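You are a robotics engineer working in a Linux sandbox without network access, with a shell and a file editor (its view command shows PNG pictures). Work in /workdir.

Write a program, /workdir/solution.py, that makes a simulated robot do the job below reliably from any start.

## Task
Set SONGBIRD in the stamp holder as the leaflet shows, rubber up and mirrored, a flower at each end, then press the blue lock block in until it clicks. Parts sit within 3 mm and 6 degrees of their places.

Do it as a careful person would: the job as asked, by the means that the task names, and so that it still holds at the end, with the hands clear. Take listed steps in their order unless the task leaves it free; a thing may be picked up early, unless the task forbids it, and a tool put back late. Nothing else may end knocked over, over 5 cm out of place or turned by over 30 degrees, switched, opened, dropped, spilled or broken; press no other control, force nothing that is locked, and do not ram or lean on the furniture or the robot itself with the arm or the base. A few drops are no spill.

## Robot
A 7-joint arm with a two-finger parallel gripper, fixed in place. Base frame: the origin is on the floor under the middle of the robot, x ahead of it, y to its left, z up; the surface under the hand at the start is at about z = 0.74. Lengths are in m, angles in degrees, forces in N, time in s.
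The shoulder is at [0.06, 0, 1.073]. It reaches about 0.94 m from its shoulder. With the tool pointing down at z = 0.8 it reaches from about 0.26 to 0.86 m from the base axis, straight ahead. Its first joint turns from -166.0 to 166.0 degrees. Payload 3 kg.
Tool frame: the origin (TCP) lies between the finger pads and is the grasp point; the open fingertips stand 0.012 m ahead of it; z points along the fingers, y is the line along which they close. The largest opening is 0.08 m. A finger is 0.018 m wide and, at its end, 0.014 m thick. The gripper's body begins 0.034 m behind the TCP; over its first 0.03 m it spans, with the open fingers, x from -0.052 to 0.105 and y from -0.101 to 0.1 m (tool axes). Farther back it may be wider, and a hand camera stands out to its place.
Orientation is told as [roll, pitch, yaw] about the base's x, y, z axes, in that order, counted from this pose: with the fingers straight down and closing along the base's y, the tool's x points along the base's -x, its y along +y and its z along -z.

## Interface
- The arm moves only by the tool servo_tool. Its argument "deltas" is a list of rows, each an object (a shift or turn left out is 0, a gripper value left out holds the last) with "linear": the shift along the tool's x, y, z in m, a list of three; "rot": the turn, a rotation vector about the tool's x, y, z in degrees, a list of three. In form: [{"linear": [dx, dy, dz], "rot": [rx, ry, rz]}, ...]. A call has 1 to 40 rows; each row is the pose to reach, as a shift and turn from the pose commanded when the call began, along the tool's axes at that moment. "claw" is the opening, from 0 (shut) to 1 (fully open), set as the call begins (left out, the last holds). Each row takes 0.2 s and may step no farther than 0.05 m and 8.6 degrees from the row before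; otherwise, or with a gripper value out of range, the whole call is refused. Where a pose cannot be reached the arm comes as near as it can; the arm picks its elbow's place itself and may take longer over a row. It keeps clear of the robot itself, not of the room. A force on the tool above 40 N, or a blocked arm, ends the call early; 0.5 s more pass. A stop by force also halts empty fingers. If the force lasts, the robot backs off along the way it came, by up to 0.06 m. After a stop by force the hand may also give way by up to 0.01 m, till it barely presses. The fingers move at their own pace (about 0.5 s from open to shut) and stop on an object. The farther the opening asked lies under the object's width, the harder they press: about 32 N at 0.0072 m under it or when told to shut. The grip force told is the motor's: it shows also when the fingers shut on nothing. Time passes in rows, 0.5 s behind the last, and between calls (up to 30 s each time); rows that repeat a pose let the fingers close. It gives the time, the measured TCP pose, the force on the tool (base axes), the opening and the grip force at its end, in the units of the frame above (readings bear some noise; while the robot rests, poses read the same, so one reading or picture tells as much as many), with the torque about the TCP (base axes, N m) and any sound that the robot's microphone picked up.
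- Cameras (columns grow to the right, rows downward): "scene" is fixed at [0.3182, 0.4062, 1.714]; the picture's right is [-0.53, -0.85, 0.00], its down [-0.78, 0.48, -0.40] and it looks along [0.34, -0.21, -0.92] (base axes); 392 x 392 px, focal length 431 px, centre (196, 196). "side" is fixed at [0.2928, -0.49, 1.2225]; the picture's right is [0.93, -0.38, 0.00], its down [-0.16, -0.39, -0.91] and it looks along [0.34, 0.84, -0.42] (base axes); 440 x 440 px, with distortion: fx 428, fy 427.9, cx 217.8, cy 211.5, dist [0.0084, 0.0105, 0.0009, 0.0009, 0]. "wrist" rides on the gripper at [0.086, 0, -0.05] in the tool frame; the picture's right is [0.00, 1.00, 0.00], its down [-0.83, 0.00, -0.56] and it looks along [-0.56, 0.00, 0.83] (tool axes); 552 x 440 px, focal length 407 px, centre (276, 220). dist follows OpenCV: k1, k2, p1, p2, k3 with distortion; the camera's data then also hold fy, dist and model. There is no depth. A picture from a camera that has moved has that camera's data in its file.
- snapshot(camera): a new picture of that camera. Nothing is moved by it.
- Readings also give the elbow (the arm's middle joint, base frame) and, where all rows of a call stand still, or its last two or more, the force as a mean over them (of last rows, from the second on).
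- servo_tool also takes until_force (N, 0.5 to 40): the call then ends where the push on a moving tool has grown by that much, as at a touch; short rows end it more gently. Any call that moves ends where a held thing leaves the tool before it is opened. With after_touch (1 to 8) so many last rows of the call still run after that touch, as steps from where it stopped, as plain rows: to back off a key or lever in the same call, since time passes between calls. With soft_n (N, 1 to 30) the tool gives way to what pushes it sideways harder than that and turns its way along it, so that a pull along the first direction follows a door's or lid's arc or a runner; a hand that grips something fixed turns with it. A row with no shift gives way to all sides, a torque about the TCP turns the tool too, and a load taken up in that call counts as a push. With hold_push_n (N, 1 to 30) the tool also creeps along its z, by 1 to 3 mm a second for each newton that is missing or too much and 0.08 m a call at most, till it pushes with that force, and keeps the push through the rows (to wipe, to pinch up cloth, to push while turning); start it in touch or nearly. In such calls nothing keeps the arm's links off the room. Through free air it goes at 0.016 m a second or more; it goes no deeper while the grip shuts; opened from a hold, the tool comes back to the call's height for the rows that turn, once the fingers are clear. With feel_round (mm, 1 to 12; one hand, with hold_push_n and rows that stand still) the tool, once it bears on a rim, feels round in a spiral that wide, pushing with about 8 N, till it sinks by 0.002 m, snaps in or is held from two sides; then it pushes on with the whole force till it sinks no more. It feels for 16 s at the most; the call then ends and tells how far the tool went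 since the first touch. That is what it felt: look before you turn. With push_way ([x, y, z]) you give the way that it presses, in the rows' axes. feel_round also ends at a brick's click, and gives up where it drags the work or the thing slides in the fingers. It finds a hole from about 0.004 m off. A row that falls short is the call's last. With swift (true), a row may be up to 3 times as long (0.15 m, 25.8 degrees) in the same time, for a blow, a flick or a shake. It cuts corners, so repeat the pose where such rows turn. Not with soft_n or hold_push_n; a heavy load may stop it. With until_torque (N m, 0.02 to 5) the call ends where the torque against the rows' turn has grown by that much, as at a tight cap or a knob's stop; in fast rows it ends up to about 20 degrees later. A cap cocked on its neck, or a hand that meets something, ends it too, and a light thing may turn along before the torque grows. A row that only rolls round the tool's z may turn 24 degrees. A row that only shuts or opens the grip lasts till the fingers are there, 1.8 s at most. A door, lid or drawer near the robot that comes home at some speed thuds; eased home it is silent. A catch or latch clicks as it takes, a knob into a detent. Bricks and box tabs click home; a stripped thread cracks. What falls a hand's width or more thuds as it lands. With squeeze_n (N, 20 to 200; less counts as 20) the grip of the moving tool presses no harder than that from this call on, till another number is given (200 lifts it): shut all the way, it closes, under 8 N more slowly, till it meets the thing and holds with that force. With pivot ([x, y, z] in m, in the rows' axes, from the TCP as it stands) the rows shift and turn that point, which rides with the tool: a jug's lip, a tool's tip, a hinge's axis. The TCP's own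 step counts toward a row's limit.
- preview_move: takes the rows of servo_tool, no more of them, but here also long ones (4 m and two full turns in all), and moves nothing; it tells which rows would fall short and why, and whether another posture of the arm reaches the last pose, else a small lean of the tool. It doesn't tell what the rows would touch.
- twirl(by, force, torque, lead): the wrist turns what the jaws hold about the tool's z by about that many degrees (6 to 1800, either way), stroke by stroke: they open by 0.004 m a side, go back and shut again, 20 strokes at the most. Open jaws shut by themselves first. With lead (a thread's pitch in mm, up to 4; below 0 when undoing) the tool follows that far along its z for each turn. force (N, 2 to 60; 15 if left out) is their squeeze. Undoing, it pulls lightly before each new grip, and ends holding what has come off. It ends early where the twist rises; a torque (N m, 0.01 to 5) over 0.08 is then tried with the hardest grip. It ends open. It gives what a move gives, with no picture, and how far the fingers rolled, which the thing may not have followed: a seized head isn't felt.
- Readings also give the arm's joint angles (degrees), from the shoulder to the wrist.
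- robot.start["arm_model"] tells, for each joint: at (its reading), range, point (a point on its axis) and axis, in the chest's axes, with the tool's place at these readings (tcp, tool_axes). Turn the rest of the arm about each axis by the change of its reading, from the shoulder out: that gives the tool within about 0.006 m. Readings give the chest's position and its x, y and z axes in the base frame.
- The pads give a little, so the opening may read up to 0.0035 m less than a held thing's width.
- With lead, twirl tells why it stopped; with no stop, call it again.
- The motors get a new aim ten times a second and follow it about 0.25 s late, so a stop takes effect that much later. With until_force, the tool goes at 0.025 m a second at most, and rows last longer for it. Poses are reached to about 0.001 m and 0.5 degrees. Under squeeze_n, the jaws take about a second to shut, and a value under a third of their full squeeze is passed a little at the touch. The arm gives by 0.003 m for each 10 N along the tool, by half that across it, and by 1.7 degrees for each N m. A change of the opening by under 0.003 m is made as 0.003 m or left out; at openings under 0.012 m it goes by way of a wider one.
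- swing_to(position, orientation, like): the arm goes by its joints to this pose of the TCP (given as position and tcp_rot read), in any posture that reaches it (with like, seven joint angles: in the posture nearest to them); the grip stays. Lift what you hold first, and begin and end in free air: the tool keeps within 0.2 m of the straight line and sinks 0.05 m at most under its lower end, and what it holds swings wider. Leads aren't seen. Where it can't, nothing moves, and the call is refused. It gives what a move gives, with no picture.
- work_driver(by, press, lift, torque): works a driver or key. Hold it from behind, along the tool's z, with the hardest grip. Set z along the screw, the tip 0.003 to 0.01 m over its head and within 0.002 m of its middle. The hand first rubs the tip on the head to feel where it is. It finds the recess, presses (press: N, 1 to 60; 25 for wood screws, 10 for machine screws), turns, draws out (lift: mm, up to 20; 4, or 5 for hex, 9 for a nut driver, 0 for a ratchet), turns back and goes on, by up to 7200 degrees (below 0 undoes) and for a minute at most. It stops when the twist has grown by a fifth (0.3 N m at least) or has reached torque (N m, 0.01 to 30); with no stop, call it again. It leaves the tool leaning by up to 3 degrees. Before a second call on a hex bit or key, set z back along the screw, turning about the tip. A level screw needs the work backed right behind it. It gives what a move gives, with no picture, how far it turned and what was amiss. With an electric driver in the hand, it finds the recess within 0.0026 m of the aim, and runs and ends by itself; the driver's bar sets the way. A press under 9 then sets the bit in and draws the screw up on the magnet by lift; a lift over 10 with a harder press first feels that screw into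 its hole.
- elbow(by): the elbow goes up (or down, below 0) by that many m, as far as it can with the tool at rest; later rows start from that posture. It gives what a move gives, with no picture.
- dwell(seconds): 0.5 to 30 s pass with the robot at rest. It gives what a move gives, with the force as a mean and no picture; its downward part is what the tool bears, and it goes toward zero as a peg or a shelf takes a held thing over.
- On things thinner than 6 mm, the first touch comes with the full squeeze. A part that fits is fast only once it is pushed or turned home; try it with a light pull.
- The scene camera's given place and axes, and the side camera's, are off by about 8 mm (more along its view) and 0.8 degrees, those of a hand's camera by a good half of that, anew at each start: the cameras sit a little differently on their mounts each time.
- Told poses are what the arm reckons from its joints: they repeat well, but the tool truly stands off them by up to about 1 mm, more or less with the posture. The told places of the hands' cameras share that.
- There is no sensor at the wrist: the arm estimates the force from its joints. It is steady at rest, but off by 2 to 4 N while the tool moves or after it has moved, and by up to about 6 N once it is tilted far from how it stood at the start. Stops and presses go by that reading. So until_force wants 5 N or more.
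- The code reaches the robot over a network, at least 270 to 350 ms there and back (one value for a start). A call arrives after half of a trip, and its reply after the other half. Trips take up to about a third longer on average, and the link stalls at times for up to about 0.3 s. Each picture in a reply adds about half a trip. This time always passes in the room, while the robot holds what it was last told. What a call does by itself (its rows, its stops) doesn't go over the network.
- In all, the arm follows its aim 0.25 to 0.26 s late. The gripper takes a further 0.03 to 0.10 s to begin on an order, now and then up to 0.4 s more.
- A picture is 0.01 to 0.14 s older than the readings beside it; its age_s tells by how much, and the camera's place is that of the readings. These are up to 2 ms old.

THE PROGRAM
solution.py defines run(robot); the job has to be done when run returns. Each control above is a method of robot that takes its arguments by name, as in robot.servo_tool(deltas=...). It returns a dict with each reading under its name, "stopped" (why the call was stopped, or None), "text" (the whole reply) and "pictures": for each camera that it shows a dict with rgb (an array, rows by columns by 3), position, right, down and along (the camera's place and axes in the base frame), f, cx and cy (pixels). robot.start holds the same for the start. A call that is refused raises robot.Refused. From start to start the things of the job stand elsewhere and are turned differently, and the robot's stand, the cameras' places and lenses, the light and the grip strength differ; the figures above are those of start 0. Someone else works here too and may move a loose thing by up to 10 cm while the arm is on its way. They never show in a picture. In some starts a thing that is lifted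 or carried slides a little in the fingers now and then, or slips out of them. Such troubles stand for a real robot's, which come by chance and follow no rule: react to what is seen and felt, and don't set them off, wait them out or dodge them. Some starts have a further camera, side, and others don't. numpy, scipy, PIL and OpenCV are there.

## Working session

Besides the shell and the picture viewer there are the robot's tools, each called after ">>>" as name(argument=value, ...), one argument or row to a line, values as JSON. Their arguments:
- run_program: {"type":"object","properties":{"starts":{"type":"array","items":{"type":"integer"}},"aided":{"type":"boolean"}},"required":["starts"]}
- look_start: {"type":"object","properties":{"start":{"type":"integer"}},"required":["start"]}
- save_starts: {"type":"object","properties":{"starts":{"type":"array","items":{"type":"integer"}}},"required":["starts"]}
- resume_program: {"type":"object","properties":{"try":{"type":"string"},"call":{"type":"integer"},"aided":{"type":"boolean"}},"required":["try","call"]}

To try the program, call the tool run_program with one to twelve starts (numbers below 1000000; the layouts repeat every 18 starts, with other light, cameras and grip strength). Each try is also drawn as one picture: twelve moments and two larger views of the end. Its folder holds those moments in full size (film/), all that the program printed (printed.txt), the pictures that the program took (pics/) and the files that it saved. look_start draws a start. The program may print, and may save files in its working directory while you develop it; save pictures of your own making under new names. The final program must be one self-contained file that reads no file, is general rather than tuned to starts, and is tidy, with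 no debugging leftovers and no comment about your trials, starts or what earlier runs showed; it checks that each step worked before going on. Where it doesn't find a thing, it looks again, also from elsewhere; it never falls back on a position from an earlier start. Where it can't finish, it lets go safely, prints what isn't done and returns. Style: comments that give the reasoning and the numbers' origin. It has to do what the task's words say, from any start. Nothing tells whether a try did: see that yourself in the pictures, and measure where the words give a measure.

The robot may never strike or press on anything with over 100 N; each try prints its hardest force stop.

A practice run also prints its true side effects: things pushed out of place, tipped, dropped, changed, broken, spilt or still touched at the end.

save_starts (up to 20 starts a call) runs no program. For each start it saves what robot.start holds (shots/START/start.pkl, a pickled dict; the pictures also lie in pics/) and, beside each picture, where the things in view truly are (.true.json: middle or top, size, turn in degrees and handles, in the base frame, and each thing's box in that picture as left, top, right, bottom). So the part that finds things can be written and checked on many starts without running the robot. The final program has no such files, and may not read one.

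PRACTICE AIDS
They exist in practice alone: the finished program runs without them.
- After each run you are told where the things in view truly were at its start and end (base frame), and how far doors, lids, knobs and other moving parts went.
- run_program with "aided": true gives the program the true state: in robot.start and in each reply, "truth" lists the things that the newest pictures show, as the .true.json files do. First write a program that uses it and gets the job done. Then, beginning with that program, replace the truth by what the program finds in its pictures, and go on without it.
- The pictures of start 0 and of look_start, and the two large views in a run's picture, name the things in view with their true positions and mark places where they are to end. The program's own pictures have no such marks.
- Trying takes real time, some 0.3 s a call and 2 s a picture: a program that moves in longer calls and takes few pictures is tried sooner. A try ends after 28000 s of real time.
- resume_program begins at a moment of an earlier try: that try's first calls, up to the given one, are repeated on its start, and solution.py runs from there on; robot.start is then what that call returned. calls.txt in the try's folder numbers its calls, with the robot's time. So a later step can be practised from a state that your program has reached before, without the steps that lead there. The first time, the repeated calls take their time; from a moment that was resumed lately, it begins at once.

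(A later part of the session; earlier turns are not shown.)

```bash
cd /workdir/dev; cat p2.py
```

```text
# ------------------------------------------------------------------------------------ pictures

class View:
    """A picture, its camera's pose (x right, y down, z ahead) and its colours sorted by thing."""

    def __init__(self, picture):
        self.rgb = picture['rgb'].astype(np.float32)
        u, _, vt = np.linalg.svd(np.array([picture[axis] for axis in ('right', 'down', 'along')]).T)
        self.told = self.cam = Pose(picture['position'], u @ vt)
        self.f = picture['f']
        self.centre = np.array([picture['cx'], picture['cy']]) - 0.5    # pixel i spans i to i + 1
        self.open = np.pad(np.ones(np.array(self.rgb.shape[:2]) - 6, np.uint8), 3)
        r, g, b = np.moveaxis(self.rgb, 2, 0)
        # Each map is high on its thing and low around it. They are sums of channels, not ratios,
        # so that blur does not shift their edges.
        self.maps = {'brass': (r + g) / 2, 'wood': r - g, 'rubber': -g, 'lock': b - g, 'paper': b}
        # Ratios hold in light and shade. Rubber gives 0.45 here; wood, brass and the base under 0.15.
        r, g, b = np.moveaxis(cv2.GaussianBlur(self.rgb, (0, 0), 0.6), 2, 0)
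        self.red = np.clip((np.minimum(r - g, r - 2 * g + b) / (r + g + 20) - 0.1) / 0.2, 0, 1)
        self.blue = ((b - g) / (b + g + 20) > 0.09) & (b > 1.5 * r)
        self.green = ((g - r) / (g + r + 10) > 0.1) & ~self.blue

    def project(self, points, cam=None):
        cam = cam or self.cam
        q = (np.asarray(points) - cam.p) @ cam.R
        return q[..., :2] / np.maximum(q[..., 2:], MM) * self.f + self.centre

    def on_level(self, pixels, z):
        """Where the pixels' rays meet the level z."""
        flat = (np.asarray(pixels, float) - self.centre) / self.f
        rays = np.concatenate([flat, np.ones_like(flat[..., :1])], -1) @ self.cam.R.T
        return self.cam.p + rays * (z - self.cam.p[2]) / np.minimum(rays[..., 2:], -0.05)

    def sample(self, image, points):
        uv = self.project(points)
        return map_coordinates(np.asarray(image, np.float32), [uv[..., 1], uv[..., 0]], order=1)

    def shows(self, points):
        return self.sample(self.open, points) > 0.99

    def cover(self, points, margin):
        """Marks the hull of the points, grown by so many pixels, as hidden."""
        hull = cv2.convexHull(np.clip(self.project(points), -3000, 3000).astype(np.int32))
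        cv2.fillConvexPoly(self.open, hull, 0)
        cv2.polylines(self.open, [hull], True, 0, 2 * margin)

    def edge_field(self):
        """The edges as complex numbers of length 0 to 1 and of twice their normal's angle, so that
        light to dark counts like dark to light. A change of 3 % a pixel gives half the length."""
        down, right = np.gradient(np.log(cv2.GaussianBlur(self.rgb, (0, 0), 0.8) + 20), axis=(0, 1))
        field = np.mean((right + 1j * down) ** 2, 2)
        return field / (abs(field) + 0.03 ** 2) * self.open

    def find_edges(self, name, points, outwards, ways, reach):
        """Searches across the given edge points, so many pixels each way, for the steepest fall of
        that map (with no name, for any change of colour). Gives the spots, the normals, the falls."""
        uv = self.project(points)
        way = unit(self.project(points + 0.1 * MM * ways) - uv)
        normal = np.c_[way[:, 1], -way[:, 0]]
        normal *= np.sign(np.sum(normal * (self.project(points + 0.1 * MM * outwards) - uv), 1))[:, None]
        steps = np.arange(-reach - 1.5, reach + 1.6, 0.5)
        spots = (uv[:, None, None] + steps[:, None, None] * normal[:, None, None]
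                 + np.array([[-1.0], [0.0], [1.0]]) * way[:, None, None])

        def fall_of(image):
            across = map_coordinates(image, [spots[..., 1], spots[..., 0]], order=1, mode='nearest').mean(2)
            return -2 * gaussian_filter1d(across, 1.3, order=1, axis=1, mode='nearest')

        fall = fall_of(self.maps[name]) if name else np.sqrt(sum(fall_of(self.rgb[..., c]) ** 2 for c in range(3)))
        i, each = fall[:, 3:-3].argmax(1) + 3, np.arange(len(points))
        a, b, c = fall[each, i - 1], fall[each, i], fall[each, i + 1]
        peak = steps[i] + 0.5 * np.clip(0.5 * (a - c) / np.minimum(a - 2 * b + c, -1e-6), -1, 1)
        return uv + peak[:, None] * normal, normal, b


# An edge set is (map's name, points, outward normals, directions), in the thing's own frame.

def unhidden(edges, view, pose, others, share=0.995):
    """The part of an edge set that is in the picture and not behind one of the other boxes."""
    name, points, outwards, ways = edges
    beside = pose(points + 0.7 * MM * outwards)
    keep = view.shows(beside)
    for box in others:
        keep &= ~box.cuts(view.cam.p, beside, share)
    return name, points[keep], outwards[keep], ways[keep]


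def rim_edges(others=()):
    """The brass rim's outer edge: in any light, brass is brighter than the base and its own flank."""
    points, ways = along_loop(rectangle(*RIM_HALF), 2.5 * MM)
    return lambda view, pose: [unhidden(('brass', points, np.cross(ways, UP), ways), view, pose, others)]


def block_edges(kind, others=(), on_mat=True, body=True):
    """A block's outline against what lies behind it, and its rubber's outline against the wood.
    On the mat, the parts of the outline that have one of the other boxes behind them are left out."""
    shape = SHAPES[kind]

    def edges(view, pose):
        eye, sets = pose.inv()(view.cam.p), []
        if body:
            points, ways = along_loop(shape.body[hull_of(view, pose(shape.body))], 2 * MM)
            # Seen from low down, the rubber hides part of the far edge.
            bare = (points[:, 2] < HALF_HEIGHT - MM) | (view.sample(view.red, pose(points)) < 0.5)
            points, ways = points[bare], ways[bare]
            outwards = unit(np.cross(ways, points - eye))
            outwards *= np.sign(np.sum(outwards * points, 1))[:, None]
            name = 'lock' if kind == 'lock' else 'wood' if on_mat else None
            sets.append(unhidden((name, points, outwards, ways), view, pose, others, np.inf if on_mat else 0.995))
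        if shape.loops and unit(eye - RUBBER_TOP * UP)[2] > 0.1:
            # Where the rubber's dark flank faces the camera, its outline is the flank's foot.
            points, outwards = shape.glyph.copy(), np.cross(shape.glyph_way, UP)
            points[np.sum((eye - points) * outwards, 1) > 0, 2] = HALF_HEIGHT
            sets.append(unhidden(('rubber', points, outwards, shape.glyph_way), view, pose, others))
        return sets
    return edges


def all_edges(kind, others):
    """The edges of a block in the fingers or tumbled: as above, and the creases between its faces
    in view. These stand in for the rubber, which may be out of sight."""
    outline = block_edges(kind, others, on_mat=False)

    def edges(view, pose):
        eye, sets = pose.inv()(view.cam.p), outline(view, pose)
        for a, b, *normals in SHAPES[kind].edges:
            if min(normals @ (eye - a)) > 5 * MM:
                way = unit(b - a)
                points = a + np.outer(np.arange(2 * MM, norm(b - a) - MM, 2 * MM), way)
                outwards, ways = (np.tile(v, (len(points), 1)) for v in (unit(np.cross(way, eye - a)), way))
                sets.append(unhidden((None, points, outwards, ways), view, pose, others, 0.95))
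        return sets
    return edges


def fit(pose, edges_of, views, reaches, spread, axes=np.eye(3), mount=None):
    """Moves a pose until the thing's edges lie on those in the views.

    reaches are the search widths (pixels) of the rounds, spread how far off the first guess may be
    (mm and degrees, in the given axes). With a mount, the camera's error is fitted too. Gives the
    pose, the mount and, for each edge set, the share of its points that lie on an edge.
    """
    guess, free = pose, 6 if mount is None else 12
    # The mount's spread is the robot's stated one: some 5 mm and half a degree.
    stiffness = (np.r_[spread, 5, 5, 5, 0.5, 0.5, 0.5] * np.tile(np.repeat([MM, DEG], 3), 2))[:free] ** -2.0

    def moved(step):
        return pose.nudged(step[:6], axes), mount and mount.nudged(step[6:], np.eye(3))

    def misses(at, seat):
        return [np.sum((view.project(at(points), seat and view.told @ seat) - spots) * normals, 1)
                for view, points, spots, normals, _ in found]

    for reach in reaches:
        found = []
        for view in views:
            view.cam = view.told @ mount if mount else view.cam
            for name, points, outwards, ways in edges_of(view, pose):
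                if len(points):
                    found.append((view, points, *view.find_edges(
                        name, pose(points), outwards @ pose.R.T, ways @ pose.R.T, reach)))
        if not found:
            return guess, mount, np.zeros(1)
        strong = np.concatenate([falls > 4 for *_, falls in found])     # grain alone stays under 4
        for _ in range(3):
            miss = np.concatenate(misses(pose, mount))
            slopes = np.array([np.concatenate(misses(*moved(e))) - miss for e in np.eye(free) * 1e-6]).T / 1e-6
            weights = strong / (1 + (miss / max(reach / 4, 0.6)) ** 2)
            drift = guess.step_to(pose, axes)
            if mount:
                drift = np.r_[drift, Pose().step_to(mount, np.eye(3))]
            pose, mount = moved(-np.linalg.solve(slopes.T @ (slopes * weights[:, None]) + np.diag(stiffness),
                                                 slopes.T @ (weights * miss) + stiffness * drift))
    # A point lies on an edge if it is within 1.2 pixels or, close up, the shapes' own 0.4 mm of it.
    support = [np.mean((abs(miss) < max(1.2, 0.4 * MM * view.f / norm(pose.p - view.cam.p))) & (falls > 4))
               for miss, (view, *_, falls) in zip(misses(pose, mount), found)]
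    return pose, mount, np.array(support)


def overlap(view, image, polygons, around):
    """The shared and the joint area of a painted shape and an image of shares (0 to 1), within the
    hull of some points. polygons are lists of 3-D loops, each list painted even-odd."""
    around = view.project(around)
    low = np.maximum(around.min(0).astype(int) - 1, 0)
    high = np.minimum(around.max(0).astype(int) + 3, image.shape[::-1])
    if (high - low).min() < 2:
        return 0, 0
    window = np.s_[low[1]:high[1], low[0]:high[0]]
    fine = np.zeros(3 * (high - low)[::-1], np.uint8)
    for loops in polygons:
        cv2.fillPoly(fine, [np.round(((view.project(c) - low) * 3 + 1) * 8).astype(np.int32) for c in loops],
                     255, shift=3)
    painted = cv2.resize(fine, tuple(high - low), interpolation=cv2.INTER_AREA) / 255
    judged = cv2.fillConvexPoly(np.zeros(painted.shape, np.uint8),
                                cv2.convexHull(np.round(around - low).astype(np.int32)), 1) * view.open[window]
    seen = image[window].astype(float)
    return np.sum(np.minimum(painted, seen) * judged), np.sum(np.maximum(painted, seen) * judged)


def hull_of(view, points):
    """Those of the points that make their outline in the picture, in order."""
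    return cv2.convexHull(view.project(points).astype(np.float32), returnPoints=False)[:, 0]


def colour_areas(view, kind, pose, whole):
    """The shared and the joint area of the picture's blue and the lock's outline, or of its red and
    that block's rubber, flanks included. That is judged on the rubber's face, or on the whole block."""
    shape = SHAPES[kind]
    if kind == 'lock':
        body = pose(shape.body)
        return overlap(view, view.blue, [[body[hull_of(view, body)]]], pose(1.35 * shape.body))
    depths = (0, 0.8 * MM, 1.5 * MM) if pose.inv()(view.cam.p)[2] > HALF_HEIGHT else ()
    levels = (-HALF_HEIGHT if whole else HALF_HEIGHT, RUBBER_TOP)
    return overlap(view, view.red, [[pose(loop - depth * UP) for loop in shape.loops] for depth in depths],
                   pose(np.concatenate([rectangle(*shape.half[:2] + 0.5 * MM, z) for z in levels])))


def colour_match(view, kind, pose):
    shared, joint = colour_areas(view, kind, pose, False)
    return shared / max(joint, 1)


PATCH = np.stack([*np.meshgrid(*[np.arange(-16, 16.1, 0.8) * MM] * 2), np.zeros((41, 41))], -1)


def glyph_patterns():
    """Each glyph at each 6 degrees, painted on PATCH about its centroid, for a first guess."""
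    guesses, patterns = [], []
    for kind in GLYPHS:
        for yaw in range(0, 360, 6):
            R = turn('z', yaw)
            fine = cv2.fillPoly(np.zeros((164, 164), np.uint8), [
                np.round((loop @ R.T)[:, :2] / (0.2 * MM) + 81.5).astype(np.int32) for loop in SHAPES[kind].loops], 255)
            middle = np.argwhere(fine).mean(0)[::-1] - 81.5
            fine = np.roll(fine, -np.round(middle).astype(int), (1, 0))
            pattern = cv2.GaussianBlur(cv2.resize(fine, (41, 41), interpolation=cv2.INTER_AREA) / 255, (0, 0), 0.9)
            patterns.append(unit((pattern - pattern.mean()).ravel()))
            guesses.append((kind, Pose([*(-middle * 0.2 * MM), 0], R)))
    return guesses, np.array(patterns, np.float32)


GLYPH_GUESSES, GLYPH_PATTERNS = glyph_patterns()
# A block stands flat on a known level. Its size in the picture would tell its height only to 1 %.
STANDING = (5, 5, 0.1, 0.1, 0.1, 15)


def blobs(view, mask, z, smallest, largest):
    """The patches of a mask that are whole in the picture and of that area (mm^2, across the line
    of sight) if they lie at the level z. Gives each one's mask and its middle on that level."""
    count, labels, stats, middles = cv2.connectedComponentsWithStats(mask.astype(np.uint8))
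    cut = np.unique(labels[view.open == 0])
    for label in range(1, count):
        middle = view.on_level(middles[label], z)
        ray = (middle - view.cam.p) @ view.cam.R
        area = stats[label, cv2.CC_STAT_AREA] * (ray[2] / view.f / MM) ** 2 * unit(ray)[2]
        if label not in cut and smallest < area < largest:
            yield labels == label, middle


def read_glyph(view, mask, middle, others):
    """The standing block whose rubber makes that red patch, or None."""
    red = view.red * cv2.dilate(mask.astype(np.uint8), np.ones((3, 3), np.uint8))
    patch = view.sample(red, middle + PATCH)
    if patch.sum() < 20:
        return None
    middle = middle + np.tensordot(patch, PATCH) / patch.sum()
    patch = view.sample(red, middle + PATCH)
    likeness = GLYPH_PATTERNS @ unit((patch - patch.mean()).ravel())
    tried, best, best_score = [], None, 0
    for i in np.argsort(-likeness)[:60]:
        kind, offset = GLYPH_GUESSES[i]
        if likeness[i] < max(likeness.max() - 0.15, 0.55) or len(tried) == 5:
            break
        period = 180 if kind in ('I', 'N', 'O', 'flower') else 360
        if any(k == kind and abs(wrap((yaw - offset.yaw) * 360 / period)) < 50 for k, yaw in tried):
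            continue
        tried.append((kind, offset.yaw))
        guess = offset.shifted(middle - (RUBBER_TOP - 0.8 * MM) * UP)
        scale = view.f * MM / norm(middle - view.cam.p)
        pose, _, support = fit(guess, block_edges(kind, others), [view], (1 + scale, 1.5, 1.5), STANDING)
        match = colour_match(view, kind, pose)
        # The body's outline has a say too: it alone tells which way a flower's block runs.
        score = match + 0.3 * support.mean()
        if match > 0.65 and support[-1] > 0.55 and score > best_score:
            best, best_score = Block(kind, pose, seen_from=norm(pose.p - view.cam.p)), score
    return best


def read_foot(view, block, others):
    """Looks for the small letter on the block's end faces and turns its pose to suit."""
    for side in (-1, 1):
        face = block.pose(grid(np.arange(-3.6, 3.7, 0.4), [13 * side], np.arange(-5, 8.1, 0.4)) * MM)
        facing = unit(view.cam.p - face.mean(0)) @ block.pose.R[:, 1] * side
        # The print's strokes are 1 mm wide and blur away under about 0.9 pixels to the mm.
        if facing * view.f * MM / norm(view.cam.p - block.pose.p) < 0.9 or not view.shows(face).all():
            continue
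        if any(box.cuts(view.cam.p, face, 1).any() for box in others):
            continue
        shade = view.sample(view.rgb[..., 0], face).reshape(19, -1)
        dip = 1 - np.percentile(shade / np.percentile(shade, 80, axis=0), 4)
        if not 0.15 < dip < 0.3:
            if (dip >= 0.3) == (side > 0):
                block.pose = block.pose @ Pose(R=turn('z', 180))
            block.sure = True
    return block


def read_lock(view, _, middle, others):
    """The standing lock block that makes that blue patch, or None."""
    guesses = [Pose(middle, turn('z', yaw)) for yaw in range(0, 180, 5)]
    first = max(guesses, key=lambda pose: colour_match(view, 'lock', pose))
    best, best_score = None, 0
    for yaw in (0, 90):
        pose, _, support = fit(first @ Pose(R=turn('z', yaw)), block_edges('lock', others), [view],
                               (6, 3, 1.5, 1.5), STANDING)
        score = colour_match(view, 'lock', pose) + 0.3 * support.mean()
        if support.mean() > 0.7 and score > best_score:
            best, best_score = Block('lock', pose, seen_from=norm(pose.p - view.cam.p)), score
    return best


def blurred(field, pixels):
    return cv2.GaussianBlur(field.real, (0, 0), pixels) + 1j * cv2.GaussianBlur(field.imag, (0, 0), pixels)


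def odd_spots(view, z):
    """Spots on that level where the picture's open part has sharp edges of more than one direction
    within a block's width, the clearest first. The mat's lines and long straight edges don't count."""
    shade = (80 * np.log(cv2.GaussianBlur(view.rgb, (0, 0), 0.8) / 20 + 1)).astype(np.uint8)
    green = cv2.erode(view.green.astype(np.uint8), np.ones((5, 5), np.uint8))
    field = view.edge_field() * (cv2.Canny(shade, 15, 30, L2gradient=True) > 0) * (green == 0)
    field /= np.maximum(abs(field), 1e-6)
    size = HALF_LENGTH * view.f / (view.cam.p[2] - z)
    mixed = (cv2.GaussianBlur(abs(field), (0, 0), size) - abs(blurred(field, size))) * size
    # A block gives 0.5 to 2.5; what is left of the known things stays under 0.35.
    peaks = np.argwhere((mixed == cv2.dilate(mixed, np.ones((31, 31), np.uint8))) & (mixed > 0.35))
    return view.on_level(peaks[np.argsort(-mixed[tuple(peaks.T)]), ::-1], z)


def rough_poses(views, shape, spot):
    """The ten likeliest poses of a block near the spot, by how well its edges lie along those in the
    views. The turns tried are about 10 degrees apart, the places 4 mm; the blur bridges that."""
    turns = Rotation.random(3000, random_state=0).as_matrix()
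    shifts = grid(*[range(-16, 17, 4)] * 3) * MM
    a, b, *normals = np.einsum('rij,ekj->krei', turns, shape.edges)
    score = np.zeros((len(turns), len(shifts)))
    for view in views:
        field = blurred(view.edge_field(), 2.5).astype(np.complex64)
        stride = [1, field.shape[1]]
        in_sight = np.sum(normals * (view.cam.p - spot - a), -1).max(0) > 0
        start, end = view.project(spot + a), view.project(spot + b)
        way = (end - start) @ [1, -1j]
        weights = -way ** 2 / np.maximum(abs(way), 1e-6) * in_sight
        weights = (weights / np.sqrt(abs(weights).sum(1, keepdims=True))).astype(np.complex64)
        moves = np.round(view.project(spot + shifts) - view.project(spot)).astype(int) @ stride
        for share, edge in itertools.product((0.15, 0.38, 0.62, 0.85), range(len(shape.edges))):
            at = np.round(start[:, edge] + share * (end - start)[:, edge]).astype(int) @ stride
            score += (weights[:, edge, None] * field.take(at[:, None] + moves, mode='clip')).real
    return [Pose(spot + shifts[score[i].argmax()], turns[i]) for i in np.argsort(-score.max(1))[:10]]


def read_tumbled(views, kind, spot, others):
    """The score and the pose of a block that lies any way up near the spot, or None. Its body is
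    found first, then which of that body's 24 like turns shows the rubber as the views do."""
    edges = all_edges(kind, others)

    def fitted(guess):
        pose, _, support = fit(guess, edges, views, (8, 5, 3, 1.5), (5, 5, 5, 10, 10, 10))
        shared, joint = np.sum([colour_areas(view, kind, pose, True) for view in views], 0)
        # Upside down it shows no red, and none is due; 50 pixels on both sides make that a match.
        return support.mean(), (shared + 50) / (joint + 50), pose

    body = max(map(fitted, rough_poses(views, SHAPES[kind], spot)), key=lambda found: found[0])[2]
    support, match, pose = max((fitted(body @ Pose(R=R)) for R in Rotation.create_group('O').as_matrix()),
                               key=lambda found: found[0] + found[1] / 2)
    log('tumbled', kind, round(support, 2), round(match, 2), fmt(pose))  # DEV
    return (support + match / 2, pose) if support > 0.68 else None


def level_grid(middle, yaw, half, cell):
    """Points on a level square about the middle; the first index runs along the yaw."""
    steps = np.arange(-half, half + cell / 2, cell)
    flat = np.stack([*np.meshgrid(steps, steps, indexing='ij'), np.zeros((len(steps),) * 2)], -1)
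    return Pose(middle, turn('z', yaw))(flat)


def find_mat(views, z, cell):
    """The pose of the mat-sized rectangle that holds the most green and the least else."""
    def votes(points):
        seen = sum(view.shows(points) * 1.0 for view in views)
        green = sum(view.sample(view.green * view.open, points) for view in views)
        # Arm and parts hide some green, so its absence counts for less than its presence.
        return np.where(seen > 0, 1.5 * green / np.maximum(seen, 1) - 0.5, 0).astype(np.float32)

    points = level_grid([0.5, 0, z], 0, 1.0, 5 * MM)
    patches = cv2.morphologyEx((votes(points) > 0.25).astype(np.uint8), cv2.MORPH_OPEN, np.ones((5, 5), np.uint8))
    count, labels, stats, _ = cv2.connectedComponentsWithStats(patches)
    if count < 2 or stats[1:, cv2.CC_STAT_AREA].max() * (5 * MM) ** 2 < 0.05:
        return None
    green = points[labels == 1 + stats[1:, cv2.CC_STAT_AREA].argmax()]
    _, sides, yaw = cv2.minAreaRect((green[:, :2] / MM).astype(np.float32))
    yaw += 90 * (sides[0] > sides[1])
    middle = green.mean(0)
    yaw += 180 * (turn('z', yaw)[:, 0] @ middle < 0)
    size = tuple(2 * int(round(half / cell)) + 1 for half in MAT_HALF[::-1])
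    best, best_sum = None, -np.inf
    for way in yaw + np.arange(-1.5, 1.6, 0.5):
        points = level_grid(middle, way, 0.6, cell)
        sums = cv2.boxFilter(votes(points), -1, size, borderType=cv2.BORDER_CONSTANT)
        if sums.max() > best_sum:
            best, best_sum = Pose(points[np.unravel_index(sums.argmax(), sums.shape)], turn('z', way)), sums.max()
    return best


def find_holder(view, z):
    """The holder's pose from one picture that shows its whole rim, or None: a bright frame of the
    rim's size with dark on all four sides, and the blue label at one corner."""
    cell, guesses = 2 * MM, []
    bright = np.log(view.maps['brass'] + 10)
    middle = view.on_level(view.centre, z)
    for yaw in range(0, 180, 3):
        points = level_grid(middle, yaw, 0.3, cell)
        top, seen = view.sample(bright, points), view.shows(points)
        steps = []
        for axis, band in ((0, (2, 15)), (1, (90, 2))):
            mean = cv2.blur(top, band[::-1])
            for side in (-1, 1):
                inside, outside = (side * int(round((RIM_HALF[axis] + d) / cell)) for d in (-3 * MM, 4 * MM))
                steps.append(np.where(np.roll(seen, -outside, axis),
                                      np.roll(mean, -inside, axis) - np.roll(mean, -outside, axis), -1))
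        score = np.min(steps, 0) + np.mean(steps, 0)
        guesses.append((score.max(), Pose(points[np.unravel_index(score.argmax(), score.shape)], turn('z', yaw))))
    for _, guess in sorted(guesses, key=lambda scored: -scored[0])[:5]:
        pose, _, support = fit(guess, rim_edges(), [view], (8, 5, 3, 1.5, 1.5), (10, 10, 15, 3, 3, 5))
        ends = [pose, pose @ Pose(R=turn('z', 180))]
        blue = [view.sample(view.blue, end(LABEL)).mean() for end in ends]
        if support.mean() > 0.75 and abs(blue[0] - blue[1]) > 0.12:
            return ends[int(np.argmax(blue))]
    return None


def find_leaflet(views, mat):
    """The leaflet's pose (the middle of its foot, z up the sheet), or None. Its foot and the lowest
    0.1 m of its sides stand against the table, which has less blue in it than paper."""
    points, ways = along_loop(np.array([[0, y * LEAFLET_HALF, z] for y, z in ((-1, 0), (1, 0), (1, 0.1), (-1, 0.1))]), 5 * MM)
    points, ways = points[points[:, 2] < 0.099], ways[points[:, 2] < 0.099]
    outwards = np.cross(ways, [1, 0, 0])
    guesses = [mat @ Pose([x * MM, y * MM, -MAT_THICKNESS], turn('yz', [LEAFLET_LEAN, yaw]))
               for x, y, yaw in grid(range(166, 215, 4), range(-180, 181, 6), range(-8, 9))]
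    inside, outside = (np.array([pose(points + by * outwards) for pose in guesses]) for by in (-4 * MM, 4 * MM))
    steps = sum(np.log((view.sample(view.maps['paper'], inside) + 10) / (view.sample(view.maps['paper'], outside) + 10))
                .clip(-0.25, 0.25) * view.shows(inside) * view.shows(outside) for view in views)
    pose, _, support = fit(guesses[steps.sum(1).argmax()],
                           lambda view, at: [unhidden(('paper', points, outwards, ways), view, at, ())],
                           views, (5, 3, 2), (5, 5, 1, 0.3, 0.5, 2), mat.R)
    log('leaflet', fmt(mat.inv() @ pose), support)  # DEV
    return pose if support.min() > 0.7 else None
```

```bash
cd /workdir/dev; cat p3.py; cat harness.py lab.py; cat rep.py show.py
```

```text
# ------------------------------------------------------------------------------------ the arm

TOOL_DOWN = np.diag([-1.0, 1.0, -1.0])
SHOULDER = np.array([0.06, 0.0, 1.073])
FULL_OPENING, FINGER_TIP, FINGER_HALF = 0.08, 12 * MM, 9 * MM


def finger_boxes(tool, opening):
    """Each finger's tip as the robot's data give it, and its shank, which flares outwards."""
    half = opening / 2
    return [Box(tool @ Pose(R=turn('z', way)), low, high) for way in (0, 180) for low, high in (
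        ((-FINGER_HALF, half, -8 * MM), (FINGER_HALF, half + 14.5 * MM, FINGER_TIP)),
        ((-11 * MM, half + 2 * MM, -34 * MM), (11 * MM, half + 26 * MM, -8 * MM)))]


def body_boxes(tool):
    """The gripper's bar, the box and the camera on its two sides, and the wrist, with 2 mm to spare."""
    return [Box(tool, np.array(low) * MM, np.array(high) * MM) for low, high in (
        ((-22, -103, -60), (22, 103, -32)), ((-34, -104, -110), (34, 104, -55)),
        ((-54, -19, -80), (0, 19, -32)), ((0, -16, -100), (107, 16, -32)), ((-80, -80, -260), (80, 80, -110)))]


def hand_boxes(tool, opening):
    return finger_boxes(tool, opening) + body_boxes(tool)


def least_gap(boxes, others):
    """The least room between any of the boxes and any of the others, by separating axes."""
    (pa, Ra, ha), (pb, Rb, hb) = ([np.array(column) for column in zip(*((b.pose.p, b.pose.R.T, b.half) for b in group))]
                                  for group in (boxes, others))
    shape = (len(boxes), len(others), 3, 3)
    Ra, Rb = np.broadcast_to(Ra[:, None], shape), np.broadcast_to(Rb[None], shape)
    crossed = np.cross(Ra[:, :, :, None], Rb[:, :, None]).reshape(*shape[:2], 9, 3)
    axes = np.concatenate([Ra, Rb, np.where(norm(crossed)[..., None] > 1e-3, unit(crossed), UP)], 2)
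    gaps = (abs(np.einsum('abkx,abx->abk', axes, pb[None] - pa[:, None]))
            - np.einsum('abki,ai->abk', abs(axes @ Ra.swapaxes(2, 3)), ha)
            - np.einsum('abki,bi->abk', abs(axes @ Rb.swapaxes(2, 3)), hb))
    return gaps.max(2).min()


def bearing(point):
    return np.arctan2(point[1], point[0] - SHOULDER[0]) / DEG


def lean_and_yaw(tool):
    """Splits the tool's turn into a lean (rotation vector) and a yaw, counted as the last joint runs."""
    axis = np.cross(-UP, tool.R[:, 2])
    lean = unit(axis) * np.arctan2(norm(axis), -tool.R[2, 2])
    middle = bearing(tool.p) + 45       # the last joint's range, -209 to 119, has its middle there
    return lean, middle + wrap(Pose(R=spin(-lean) @ tool.R @ TOOL_DOWN).yaw - middle)


def stretch(tool):
    """From shoulder to wrist. The wrist lies 0.207 m behind the TCP and 0.088 m off the tool's axis."""
    way = tool.p - 0.207 * tool.R[:, 2] - SHOULDER
    along = way @ tool.R[:, 2]
    return np.hypot(along, norm(way - along * tool.R[:, 2]) - 0.088)


def reachable(tool):
    """The arm's links span 0.719 m. The last joint turns 164 degrees either way from its middle,
    of which the lean and the elbow's swing may use up some 9."""
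    return 0.3 < stretch(tool) < 0.714 and abs(lean_and_yaw(tool)[1] - bearing(tool.p) - 45) < 155


def between(start, goal, step):
    """Poses from start (left out) to goal, at most that step and 8 degrees apart."""
    (lean_a, yaw_a), (lean_b, yaw_b) = lean_and_yaw(start), lean_and_yaw(goal)
    degrees = abs(yaw_b - yaw_a) + norm(lean_b - lean_a) / DEG
    count = max(1, int(np.ceil(max(norm(goal.p - start.p) / step, degrees / 8))))
    return [Pose(start.p + (goal.p - start.p) * k,
                 spin(lean_a + (lean_b - lean_a) * k) @ turn('z', yaw_a + (yaw_b - yaw_a) * k) @ TOOL_DOWN)
            for k in np.arange(1, count + 1) / count]


Grip = namedtuple('Grip', 'cost tool opening pose')     # pose is that of the block
PAD = grid(np.arange(-8, 9, 2), [0], np.arange(-7, 12, 2)) * MM
HAND_CORNERS = np.concatenate([box.corners() for box in hand_boxes(Pose(), 0.03)])
LEANS = np.arange(-55, 56)
LEANING_UPS = np.array([(turn('y', lean) @ TOOL_DOWN)[2] for lean in LEANS])    # the vertical in the tool's frame


def quarter_turns(face):
    """How many it takes to stand a block up that lies on the face with that normal."""
    return 1 + face[..., 2]


def best_release(shape, in_hand):
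    """The cost and the lean of the hand with which a block held like that is best let go on the mat.
    The hand leans only so far before it meets the mat, but a block that is well past its balance
    falls the rest of the way. Each quarter turn that it then lacks to stand upright costs 100."""
    faces, tipping = resting_face(shape, LEANING_UPS @ in_hand.R)
    room = (LEANING_UPS @ HAND_CORNERS.T).min(1) - (LEANING_UPS @ in_hand(shape.body).T).min(1)
    costs = 100 * quarter_turns(faces) + 20 * tipping + 4 * np.maximum(2 - room / MM, 0)
    costs[(room < 0.3 * MM) | (tipping > 0.75)] = np.inf
    return costs.min(), LEANS[costs.argmin()]


@functools.lru_cache(None)
def ways_to_grip(kind, up):
    """The ways to take a block from above if the vertical runs so in its frame, best first: by any
    pair of faces, off its middle, and leaning to gain reach or room or to stand it up. Gives each
    one's cost and the tool's pose in the block's frame."""
    shape, up, ways = SHAPES[kind], np.array(up), []
    lowest = (shape.body @ up).min()
    for across in np.r_[np.eye(3), -np.eye(3)]:
        if abs(across @ up) > 0.65:
            continue
        down = unit(across * (across @ up) - up)
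        frame = Pose(R=np.c_[np.cross(across, down), across, down])
        for lean in range(-56, 57, 4):
            R = frame.R @ turn('y', lean)
            deepest = lowest + 1.8 * MM - (HAND_CORNERS @ R.T @ up).min()
            for shift, rise in grid(range(-12, 13, 3), range(0, 22, 2)):
                tool = Pose(frame([shift * MM, 0, -deepest - rise * MM]), R)
                share = np.mean(np.all(abs(tool(PAD)) < shape.half, 1))
                if share > 0.2:
                    # With 0.6 of the pad on it the block is held well; a pad on the rubber is a last resort.
                    cost = abs(lean) / 10 + abs(shift) / 6 + 20 * abs(share - 0.6) + 8 * abs(across[2])
                    ways.append((cost + best_release(shape, tool.inv())[0], tool))
    return sorted(ways, key=lambda way: way[0])


class Arm:
    """Moves the tool to poses in the base frame and takes the wrist camera's pictures."""

    def __init__(self, robot):
        self.robot = robot
        self.clicked = False        # whether a snap was heard since this was last cleared
        self.take(robot.start)
        self.aim = self.pose
        self.mount = Pose()         # the wrist camera's true pose, seen from its told one
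        self.calibrated = False
        self.first_seat = self.seat = self.pose.inv() @ View(robot.start['pictures']['wrist']).told
        self.seat_steps = []

    def take(self, reading):
        self.reading = reading
        self.pose = Pose(reading['position'], turn('xyz', reading['tcp_rot']) @ TOOL_DOWN)
        self.opening = reading['grip_width']
        self.clicked |= any(word in str(reading.get('heard')) for word in ('snap', 'click'))

    def run(self, poses, **options):
        """Goes through the poses and rests there. Gives the reason if the move was stopped."""
        poses = poses + poses[-1:]
        for first in range(0, len(poses), 40):
            part = poses[first:first + 40]
            steps = [self.aim.step_to(pose, self.aim.R) for pose in part]
            self.take(self.robot.servo_tool(deltas=[
                {'linear': step[:3].tolist(), 'rot': (step[3:] / DEG).tolist()} for step in steps], **options))
            log('   move', fmt(part[-1]), options or '', 'err', part[-1].step_to(self.pose, np.eye(3)) / np.repeat([MM, DEG], 3), 't', self.reading['t'], 'F', self.reading['force'], 'w', self.opening, 'J', np.array(self.reading['joint angles']).round().astype(int), self.reading['stopped'] or '', extras(self.reading))  # DEV
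            # Rows count from the pose last commanded, which is not told. The joints stick up to
            # 0.5 mm off it, so it is tracked by reckoning and drawn only partly to the readings.
            if self.reading['stopped'] or not self.pose.near(part[-1], 4 * MM, 2):
                self.aim = self.pose
                return self.reading['stopped'] or 'the arm fell short'
            self.aim = part[-1].nudged(0.3 * part[-1].step_to(self.pose, np.eye(3)), np.eye(3))
        return None

    def move(self, goal, step=0.04, **options):
        return self.run(between(self.aim, goal, step), **options)

    def raise_elbow(self):
        """The elbow drifts aside as the hand turns, by some 15 degrees of the third joint for each
        quarter turn. Left so, it ends at a joint's limit, and the told poses lose their accuracy."""
        for _ in range(2):
            if abs(self.reading['joint angles'][2]) > 20:
                self.take(self.robot.elbow(by=0.3))
                log('   elbow', np.array(self.reading['joint angles']).round().astype(int), self.aim.step_to(self.pose, np.eye(3)) / np.repeat([MM, DEG], 3))  # DEV
                self.aim = self.pose

    def grip(self, opening):
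        self.run([self.aim], claw=float(np.clip(opening / FULL_OPENING, 0, 1)))

    def push(self, force, **options):
        """Pushes along the fingers with that force for two seconds."""
        self.take(self.robot.servo_tool(deltas=[{}] * 10, hold_push_n=force, **options))
        log('   push', force, options or '', fmt(self.pose), 'F', self.reading.get('mean force'), self.reading['stopped'] or '', extras(self.reading))  # DEV
        self.aim = self.pose

    def look(self):
        """A wrist picture. Its tool is the TCP's pose when it was taken."""
        view = View(self.robot.snapshot(camera='wrist')['pictures']['wrist'])
        # The camera's pose is told more finely than the tool's, so the tool's is taken from it.
        self.seat_steps.append(self.first_seat.step_to(self.pose.inv() @ view.told, np.eye(3)))
        self.seat = self.first_seat.nudged(np.median(self.seat_steps, 0), np.eye(3))
        view.tool, view.cam = view.told @ self.seat.inv(), view.told @ self.mount
        log('   look', keep(view, self))  # DEV
        return view


# ---- development harness
import pickle, time, traceback
np.set_printoptions(precision=2, suppress=True, linewidth=220)
_LOG = open('log.txt', 'w'); _VIEWS = []; _TRUTH = {}; _CALLS = []
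def log(*a): print(*a, file=_LOG, flush=True)
def fmt(p): return None if p is None else f'[{p.p[0]*1e3:.1f} {p.p[1]*1e3:.1f} {p.p[2]*1e3:.1f} y{p.yaw:.1f} t{p.tilt:.1f}]'
def extras(l): return {k: v for k, v in l.items() if k not in ('stopped','text','t','position','tcp_rot','force','mean force','ft_torque','grip_width','grip_force','joint angles','elbow','chest position','chest axes','pictures','truth',"joints allow a turn about the tool's z of")} or ''
_STATES = {}; _JOBS = []
def _pp(p): return None if p is None else (p.p, p.R)
def keep(view, arm):
    j = _JOBS[0]; bl = lambda b: (b.kind, _pp(b.pose), b.sure)
    _STATES[len(_CALLS)] = dict(mat=_pp(j.mat), holder=_pp(j.holder), row=[bl(b) for b in j.row], loose=[bl(b) for b in j.loose], held=j.held and bl(j.held), home=_pp(j.holder_home), gripped=_pp(j.gripped), leaflet=_pp(j.leaflet), mount=_pp(arm.mount), seat=_pp(arm.seat))
    return f'#{len(_CALLS)}'
_init = Job.__init__
def _init2(s, r): _JOBS.append(s); _init(s, r)
Job.__init__ = _init2
def miss(b):
    T = [t for t in _TRUTH.get('now', []) if 'block' in t['name'] and (b.kind.lower() in t['name'].split())]
    if not T: return fmt(b.pose)
    t = min(T, key=lambda t: norm(np.array(t['centre']) - b.pose.p)); d = (b.pose.p + [0, 0, .001] - t['centre']) * 1e3
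    return f"({d[0]:.1f},{d[1]:.1f},{d[2]:.1f},{wrap(b.pose.yaw - t['yaw']):.0f})"
class _Proxy:
    def __init__(s, r): s._r = r; s.start = r.start; s.Refused = r.Refused
    def __getattr__(s, n):
        f = getattr(s._r, n)
        def g(**k):
            out = f(**k); _CALLS.append((n, k, out))
            if out.get('truth'): _TRUTH['now'] = out['truth']
            return out
        return g
_run = run
def run(robot):
    t = time.process_time()
    try: _run(_Proxy(robot))
    except Exception: log(traceback.format_exc()); print(traceback.format_exc()[-600:])
    log('cpu', time.process_time() - t)
    pickle.dump((robot.start, _CALLS), open('calls.pkl', 'wb'))
    pickle.dump(_STATES, open('states.pkl', 'wb'))
def load_job(robot, folder, n):
    st = pickle.load(open(f'/workdir/runs/{folder}/states.pkl', 'rb'))[n]
    P = lambda p: p and Pose(*p); B = lambda b: b and Block(b[0], P(b[1]), b[2])
    r = robot.dwell(seconds=0.5); r['pictures'] = robot.snapshot(camera='wrist')['pictures']; robot.start = r
    j = Job(robot)
    j.mat, j.holder, j.row, j.loose, j.held = P(st['mat']), P(st['holder']), [B(b) for b in st['row']], [B(b) for b in st['loose']], B(st['held'])
    j.arm.mount, j.arm.calibrated, j.holder_home = P(st['mount']), True, P(st.get('home', st['holder']))
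    j.leaflet = P(st.get('leaflet'))
    j.gripped = P(st.get('gripped')) or (j.held and j.held.pose)
    return j
def _tz(word='lock b'):
    return [(t['centre'], t['yaw'], t.get('tilt'), t.get('foot_top_z')) for t in _TRUTH.get('now', []) if word in t['name']]
"""offline helpers"""
import pickle, glob, re, sys
src = ''.join(open(f'/workdir/dev/p{i}.py').read() for i in (1, 2, 3, 4))
exec(src)
np.set_printoptions(precision=2, suppress=True, linewidth=220)
def log(*a): print(*a)
def fmt(p): return None if p is None else f'[{p.p[0]*1e3:.1f} {p.p[1]*1e3:.1f} {p.p[2]*1e3:.1f} y{p.yaw:.1f} t{p.tilt:.1f}]'
def miss(b): return fmt(b.pose)
U = np.repeat([MM, DEG], 3)
class Rec:
    def __init__(s, run, start='*'):
        s.dir = glob.glob(f'/workdir/runs/{int(run):03d}_start{start}')[0]
        try: s.states = pickle.load(open(s.dir + '/states.pkl', 'rb'))
        except OSError: pass
        s.start, s.calls = pickle.load(open(s.dir + '/calls.pkl', 'rb'))
        s.log = open(s.dir + '/log.txt').read().split('\n')
        m = [l for l in s.log if l.startswith('calibrate')][-1]
        s.mount = Pose().nudged(np.array(re.findall(r'\[([^\]]*)\]', m)[1].split(), float) * U, np.eye(3))
        steps = []; first = None
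        for n, k, r in s.calls:
            if n == 'snapshot' and k['camera'] == 'wrist':
                seat = s.pose(r).inv() @ View(r['pictures']['wrist']).told
                first = first or seat; steps.append(first.step_to(seat, np.eye(3)))
                if len(steps) > 20: break
        s.seat = first.nudged(np.median(steps, 0), np.eye(3))
    def pose(s, r):
        if 'position' not in r:
            i = [id(c[2]) for c in s.calls].index(id(r))
            while 'position' not in s.calls[i][2]: i -= 1
            r = s.calls[i][2]
        s.opening = r['grip_width']
        return Pose(r['position'], turn('xyz', r['tcp_rot']) @ TOOL_DOWN)
    def view(s, n):
        r = s.calls[n - 1][2]; s.pose(r)
        v = View(r['pictures']['wrist']); v.tool, v.cam = v.told @ s.seat.inv(), v.told @ s.mount
        for box in finger_boxes(v.tool, s.opening): v.cover(box.corners(), 4)
        return v
def job_at(r, n):
    """The job's state as it was just after look n."""
    st = r.states[n]; P = lambda p: p and Pose(*p); B = lambda b: b and Block(b[0], P(b[1]), b[2])
    j = Job.__new__(Job); j.arm = Arm.__new__(Arm); j.leaflet = None
    j.mat, j.holder, j.row, j.loose, j.held = P(st['mat']), P(st['holder']), [B(b) for b in st['row']], [B(b) for b in st['loose']], B(st['held'])
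    j.gripped = P(st.get('gripped')) or (j.held and j.held.pose); j.holder_home = P(st.get('home'))
    v = r.view(n); j.arm.mount, j.arm.seat, j.arm.calibrated, j.arm.opening, j.arm.aim, j.arm.pose = P(st['mount']), P(st['seat']), True, r.opening, v.tool, v.tool
    return j, v
def draw(view, items, crop=None, k=4):
    """items: (edges_of, pose, colour)"""
    im = np.ascontiguousarray(view.rgb[..., ::-1].astype(np.uint8))
    im[view.open == 0] = im[view.open == 0] * 0.75
    im = cv2.resize(im, None, fx=k, fy=k, interpolation=cv2.INTER_CUBIC)
    for edges_of, pose, colour in items:
        for name, pts, outw, ways in edges_of(view, pose):
            if len(pts):
                for u, v in view.project(pose(pts)): cv2.circle(im, (int((u + .5) * k), int((v + .5) * k)), 2, colour, -1)
    return im if crop is None else im[crop[1]*k:crop[3]*k, crop[0]*k:crop[2]*k]
def save(name, ims, cols=None):
    cols = cols or len(ims)
    ims = list(ims)
    while len(ims) % cols: ims.append(np.zeros_like(ims[0]))
    cv2.imwrite(f'/workdir/v/{name}.png', np.vstack([np.hstack(ims[i:i + cols]) for i in range(0, len(ims), cols)]))
def held_looks(r):
    return [(int(r.log[i - k].split('#')[1])) for i, l in enumerate(r.log) if l.startswith('held') for k in (1, 2) if 'look #' in r.log[i - k] and (k == 1 or 'searched' in r.log[i - 1])]
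def truth_of(r, n, kind, near):
    T = [t for t in r.calls[n - 1][2].get('truth', []) if 'block' in t['name'] and kind.lower() in t['name'].split()]
    return min(T, key=lambda t: norm(np.array(t['centre']) - near), default=None)
def bare(r, n):
    j, v = job_at(r, n); v.open = np.pad(np.ones(np.array(v.rgb.shape[:2]) - 6, np.uint8), 3); return j, v
import sys, glob, re
for d in sorted(glob.glob(f'/workdir/runs/{int(sys.argv[1]):03d}_start*'), key=lambda d: int(d.split('start')[1])):
    try: L = open(d + '/log.txt').read().split('\n')
    except OSError: print(d, 'no log'); continue
    look = 0; ev = []
    for l in L:
        if l.startswith('   look'): look = int(l.split('#')[1])
        if l.startswith('TROUBLE'): ev.append(f'#{look} {l[8:60]}')
        if l.startswith(('tumbled', 'leaflet')): ev.append(' '.join(l.split()[:4] + l.split()[-1:]) if l[0] == 't' else 'leaflet')
        if l.startswith('odd'): ev.append('odd')
        if 'J [' in l and abs(int(l.split('J [')[1].split()[2])) > 90 and 'FLIP' not in ev: ev.append('FLIP')
        if l.startswith('shift'): ev.append('shift')
        if l.startswith('gone'): ev.append(f'#{look} gone {l.split()[1]}')
        if l.startswith('ROW BAD'): ev.append(f'#{look} {l}')
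        if l.startswith('   searched'):
            v = [float(x) for x in re.findall(r'\[([^\]]*)\]', l)[0].split()]
            if max(map(abs, v)) > 1.8: ev.append(f'#{look} slid {v[0]:.0f},{v[2]:.0f},{v[4]:.0f}')
        if 'heard' in l: ev.append(f"#{look} " + re.findall(r"'heard': '([^']*)'", l)[0] + (' ' + l.split()[1] if l.startswith('   push') else ''))
        if 'Error' in l: ev.append(l[:100])
    print(d.split('/')[-1], L[-2][:9], open(d + '/printed.txt').read().strip().split('\n')[-1][:8], '|', '; '.join(ev)[:900])
import sys, pickle, cv2, numpy as np
run, out = sys.argv[1], sys.argv[2]
import glob
run, _, st = run.partition(':')
d = glob.glob(f'/workdir/runs/{int(run):03d}_start{st or "*"}')[0]
start, calls = pickle.load(open(d + '/calls.pkl', 'rb'))
ims = []
for n in sys.argv[3:]:
    pics = calls[int(n) - 1][2]['pictures']
    im = list(pics.values())[0]['rgb'][..., ::-1].copy()
    im = cv2.resize(im, (552, 440)) if im.shape[1] != 552 else im
    cv2.putText(im, n, (5, 20), 0, 0.6, (0, 255, 255), 2); ims.append(im)
cols = 2 if len(ims) in (2, 4) else min(3, len(ims))
while len(ims) % cols: ims.append(np.zeros_like(ims[0]))
sheet = np.vstack([np.hstack(ims[i:i + cols]) for i in range(0, len(ims), cols)])
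if len(ims) <= 2: sheet = cv2.resize(sheet, None, fx=1.6, fy=1.6, interpolation=cv2.INTER_CUBIC)
cv2.imwrite(f'/workdir/v/{out}.png', sheet)
```

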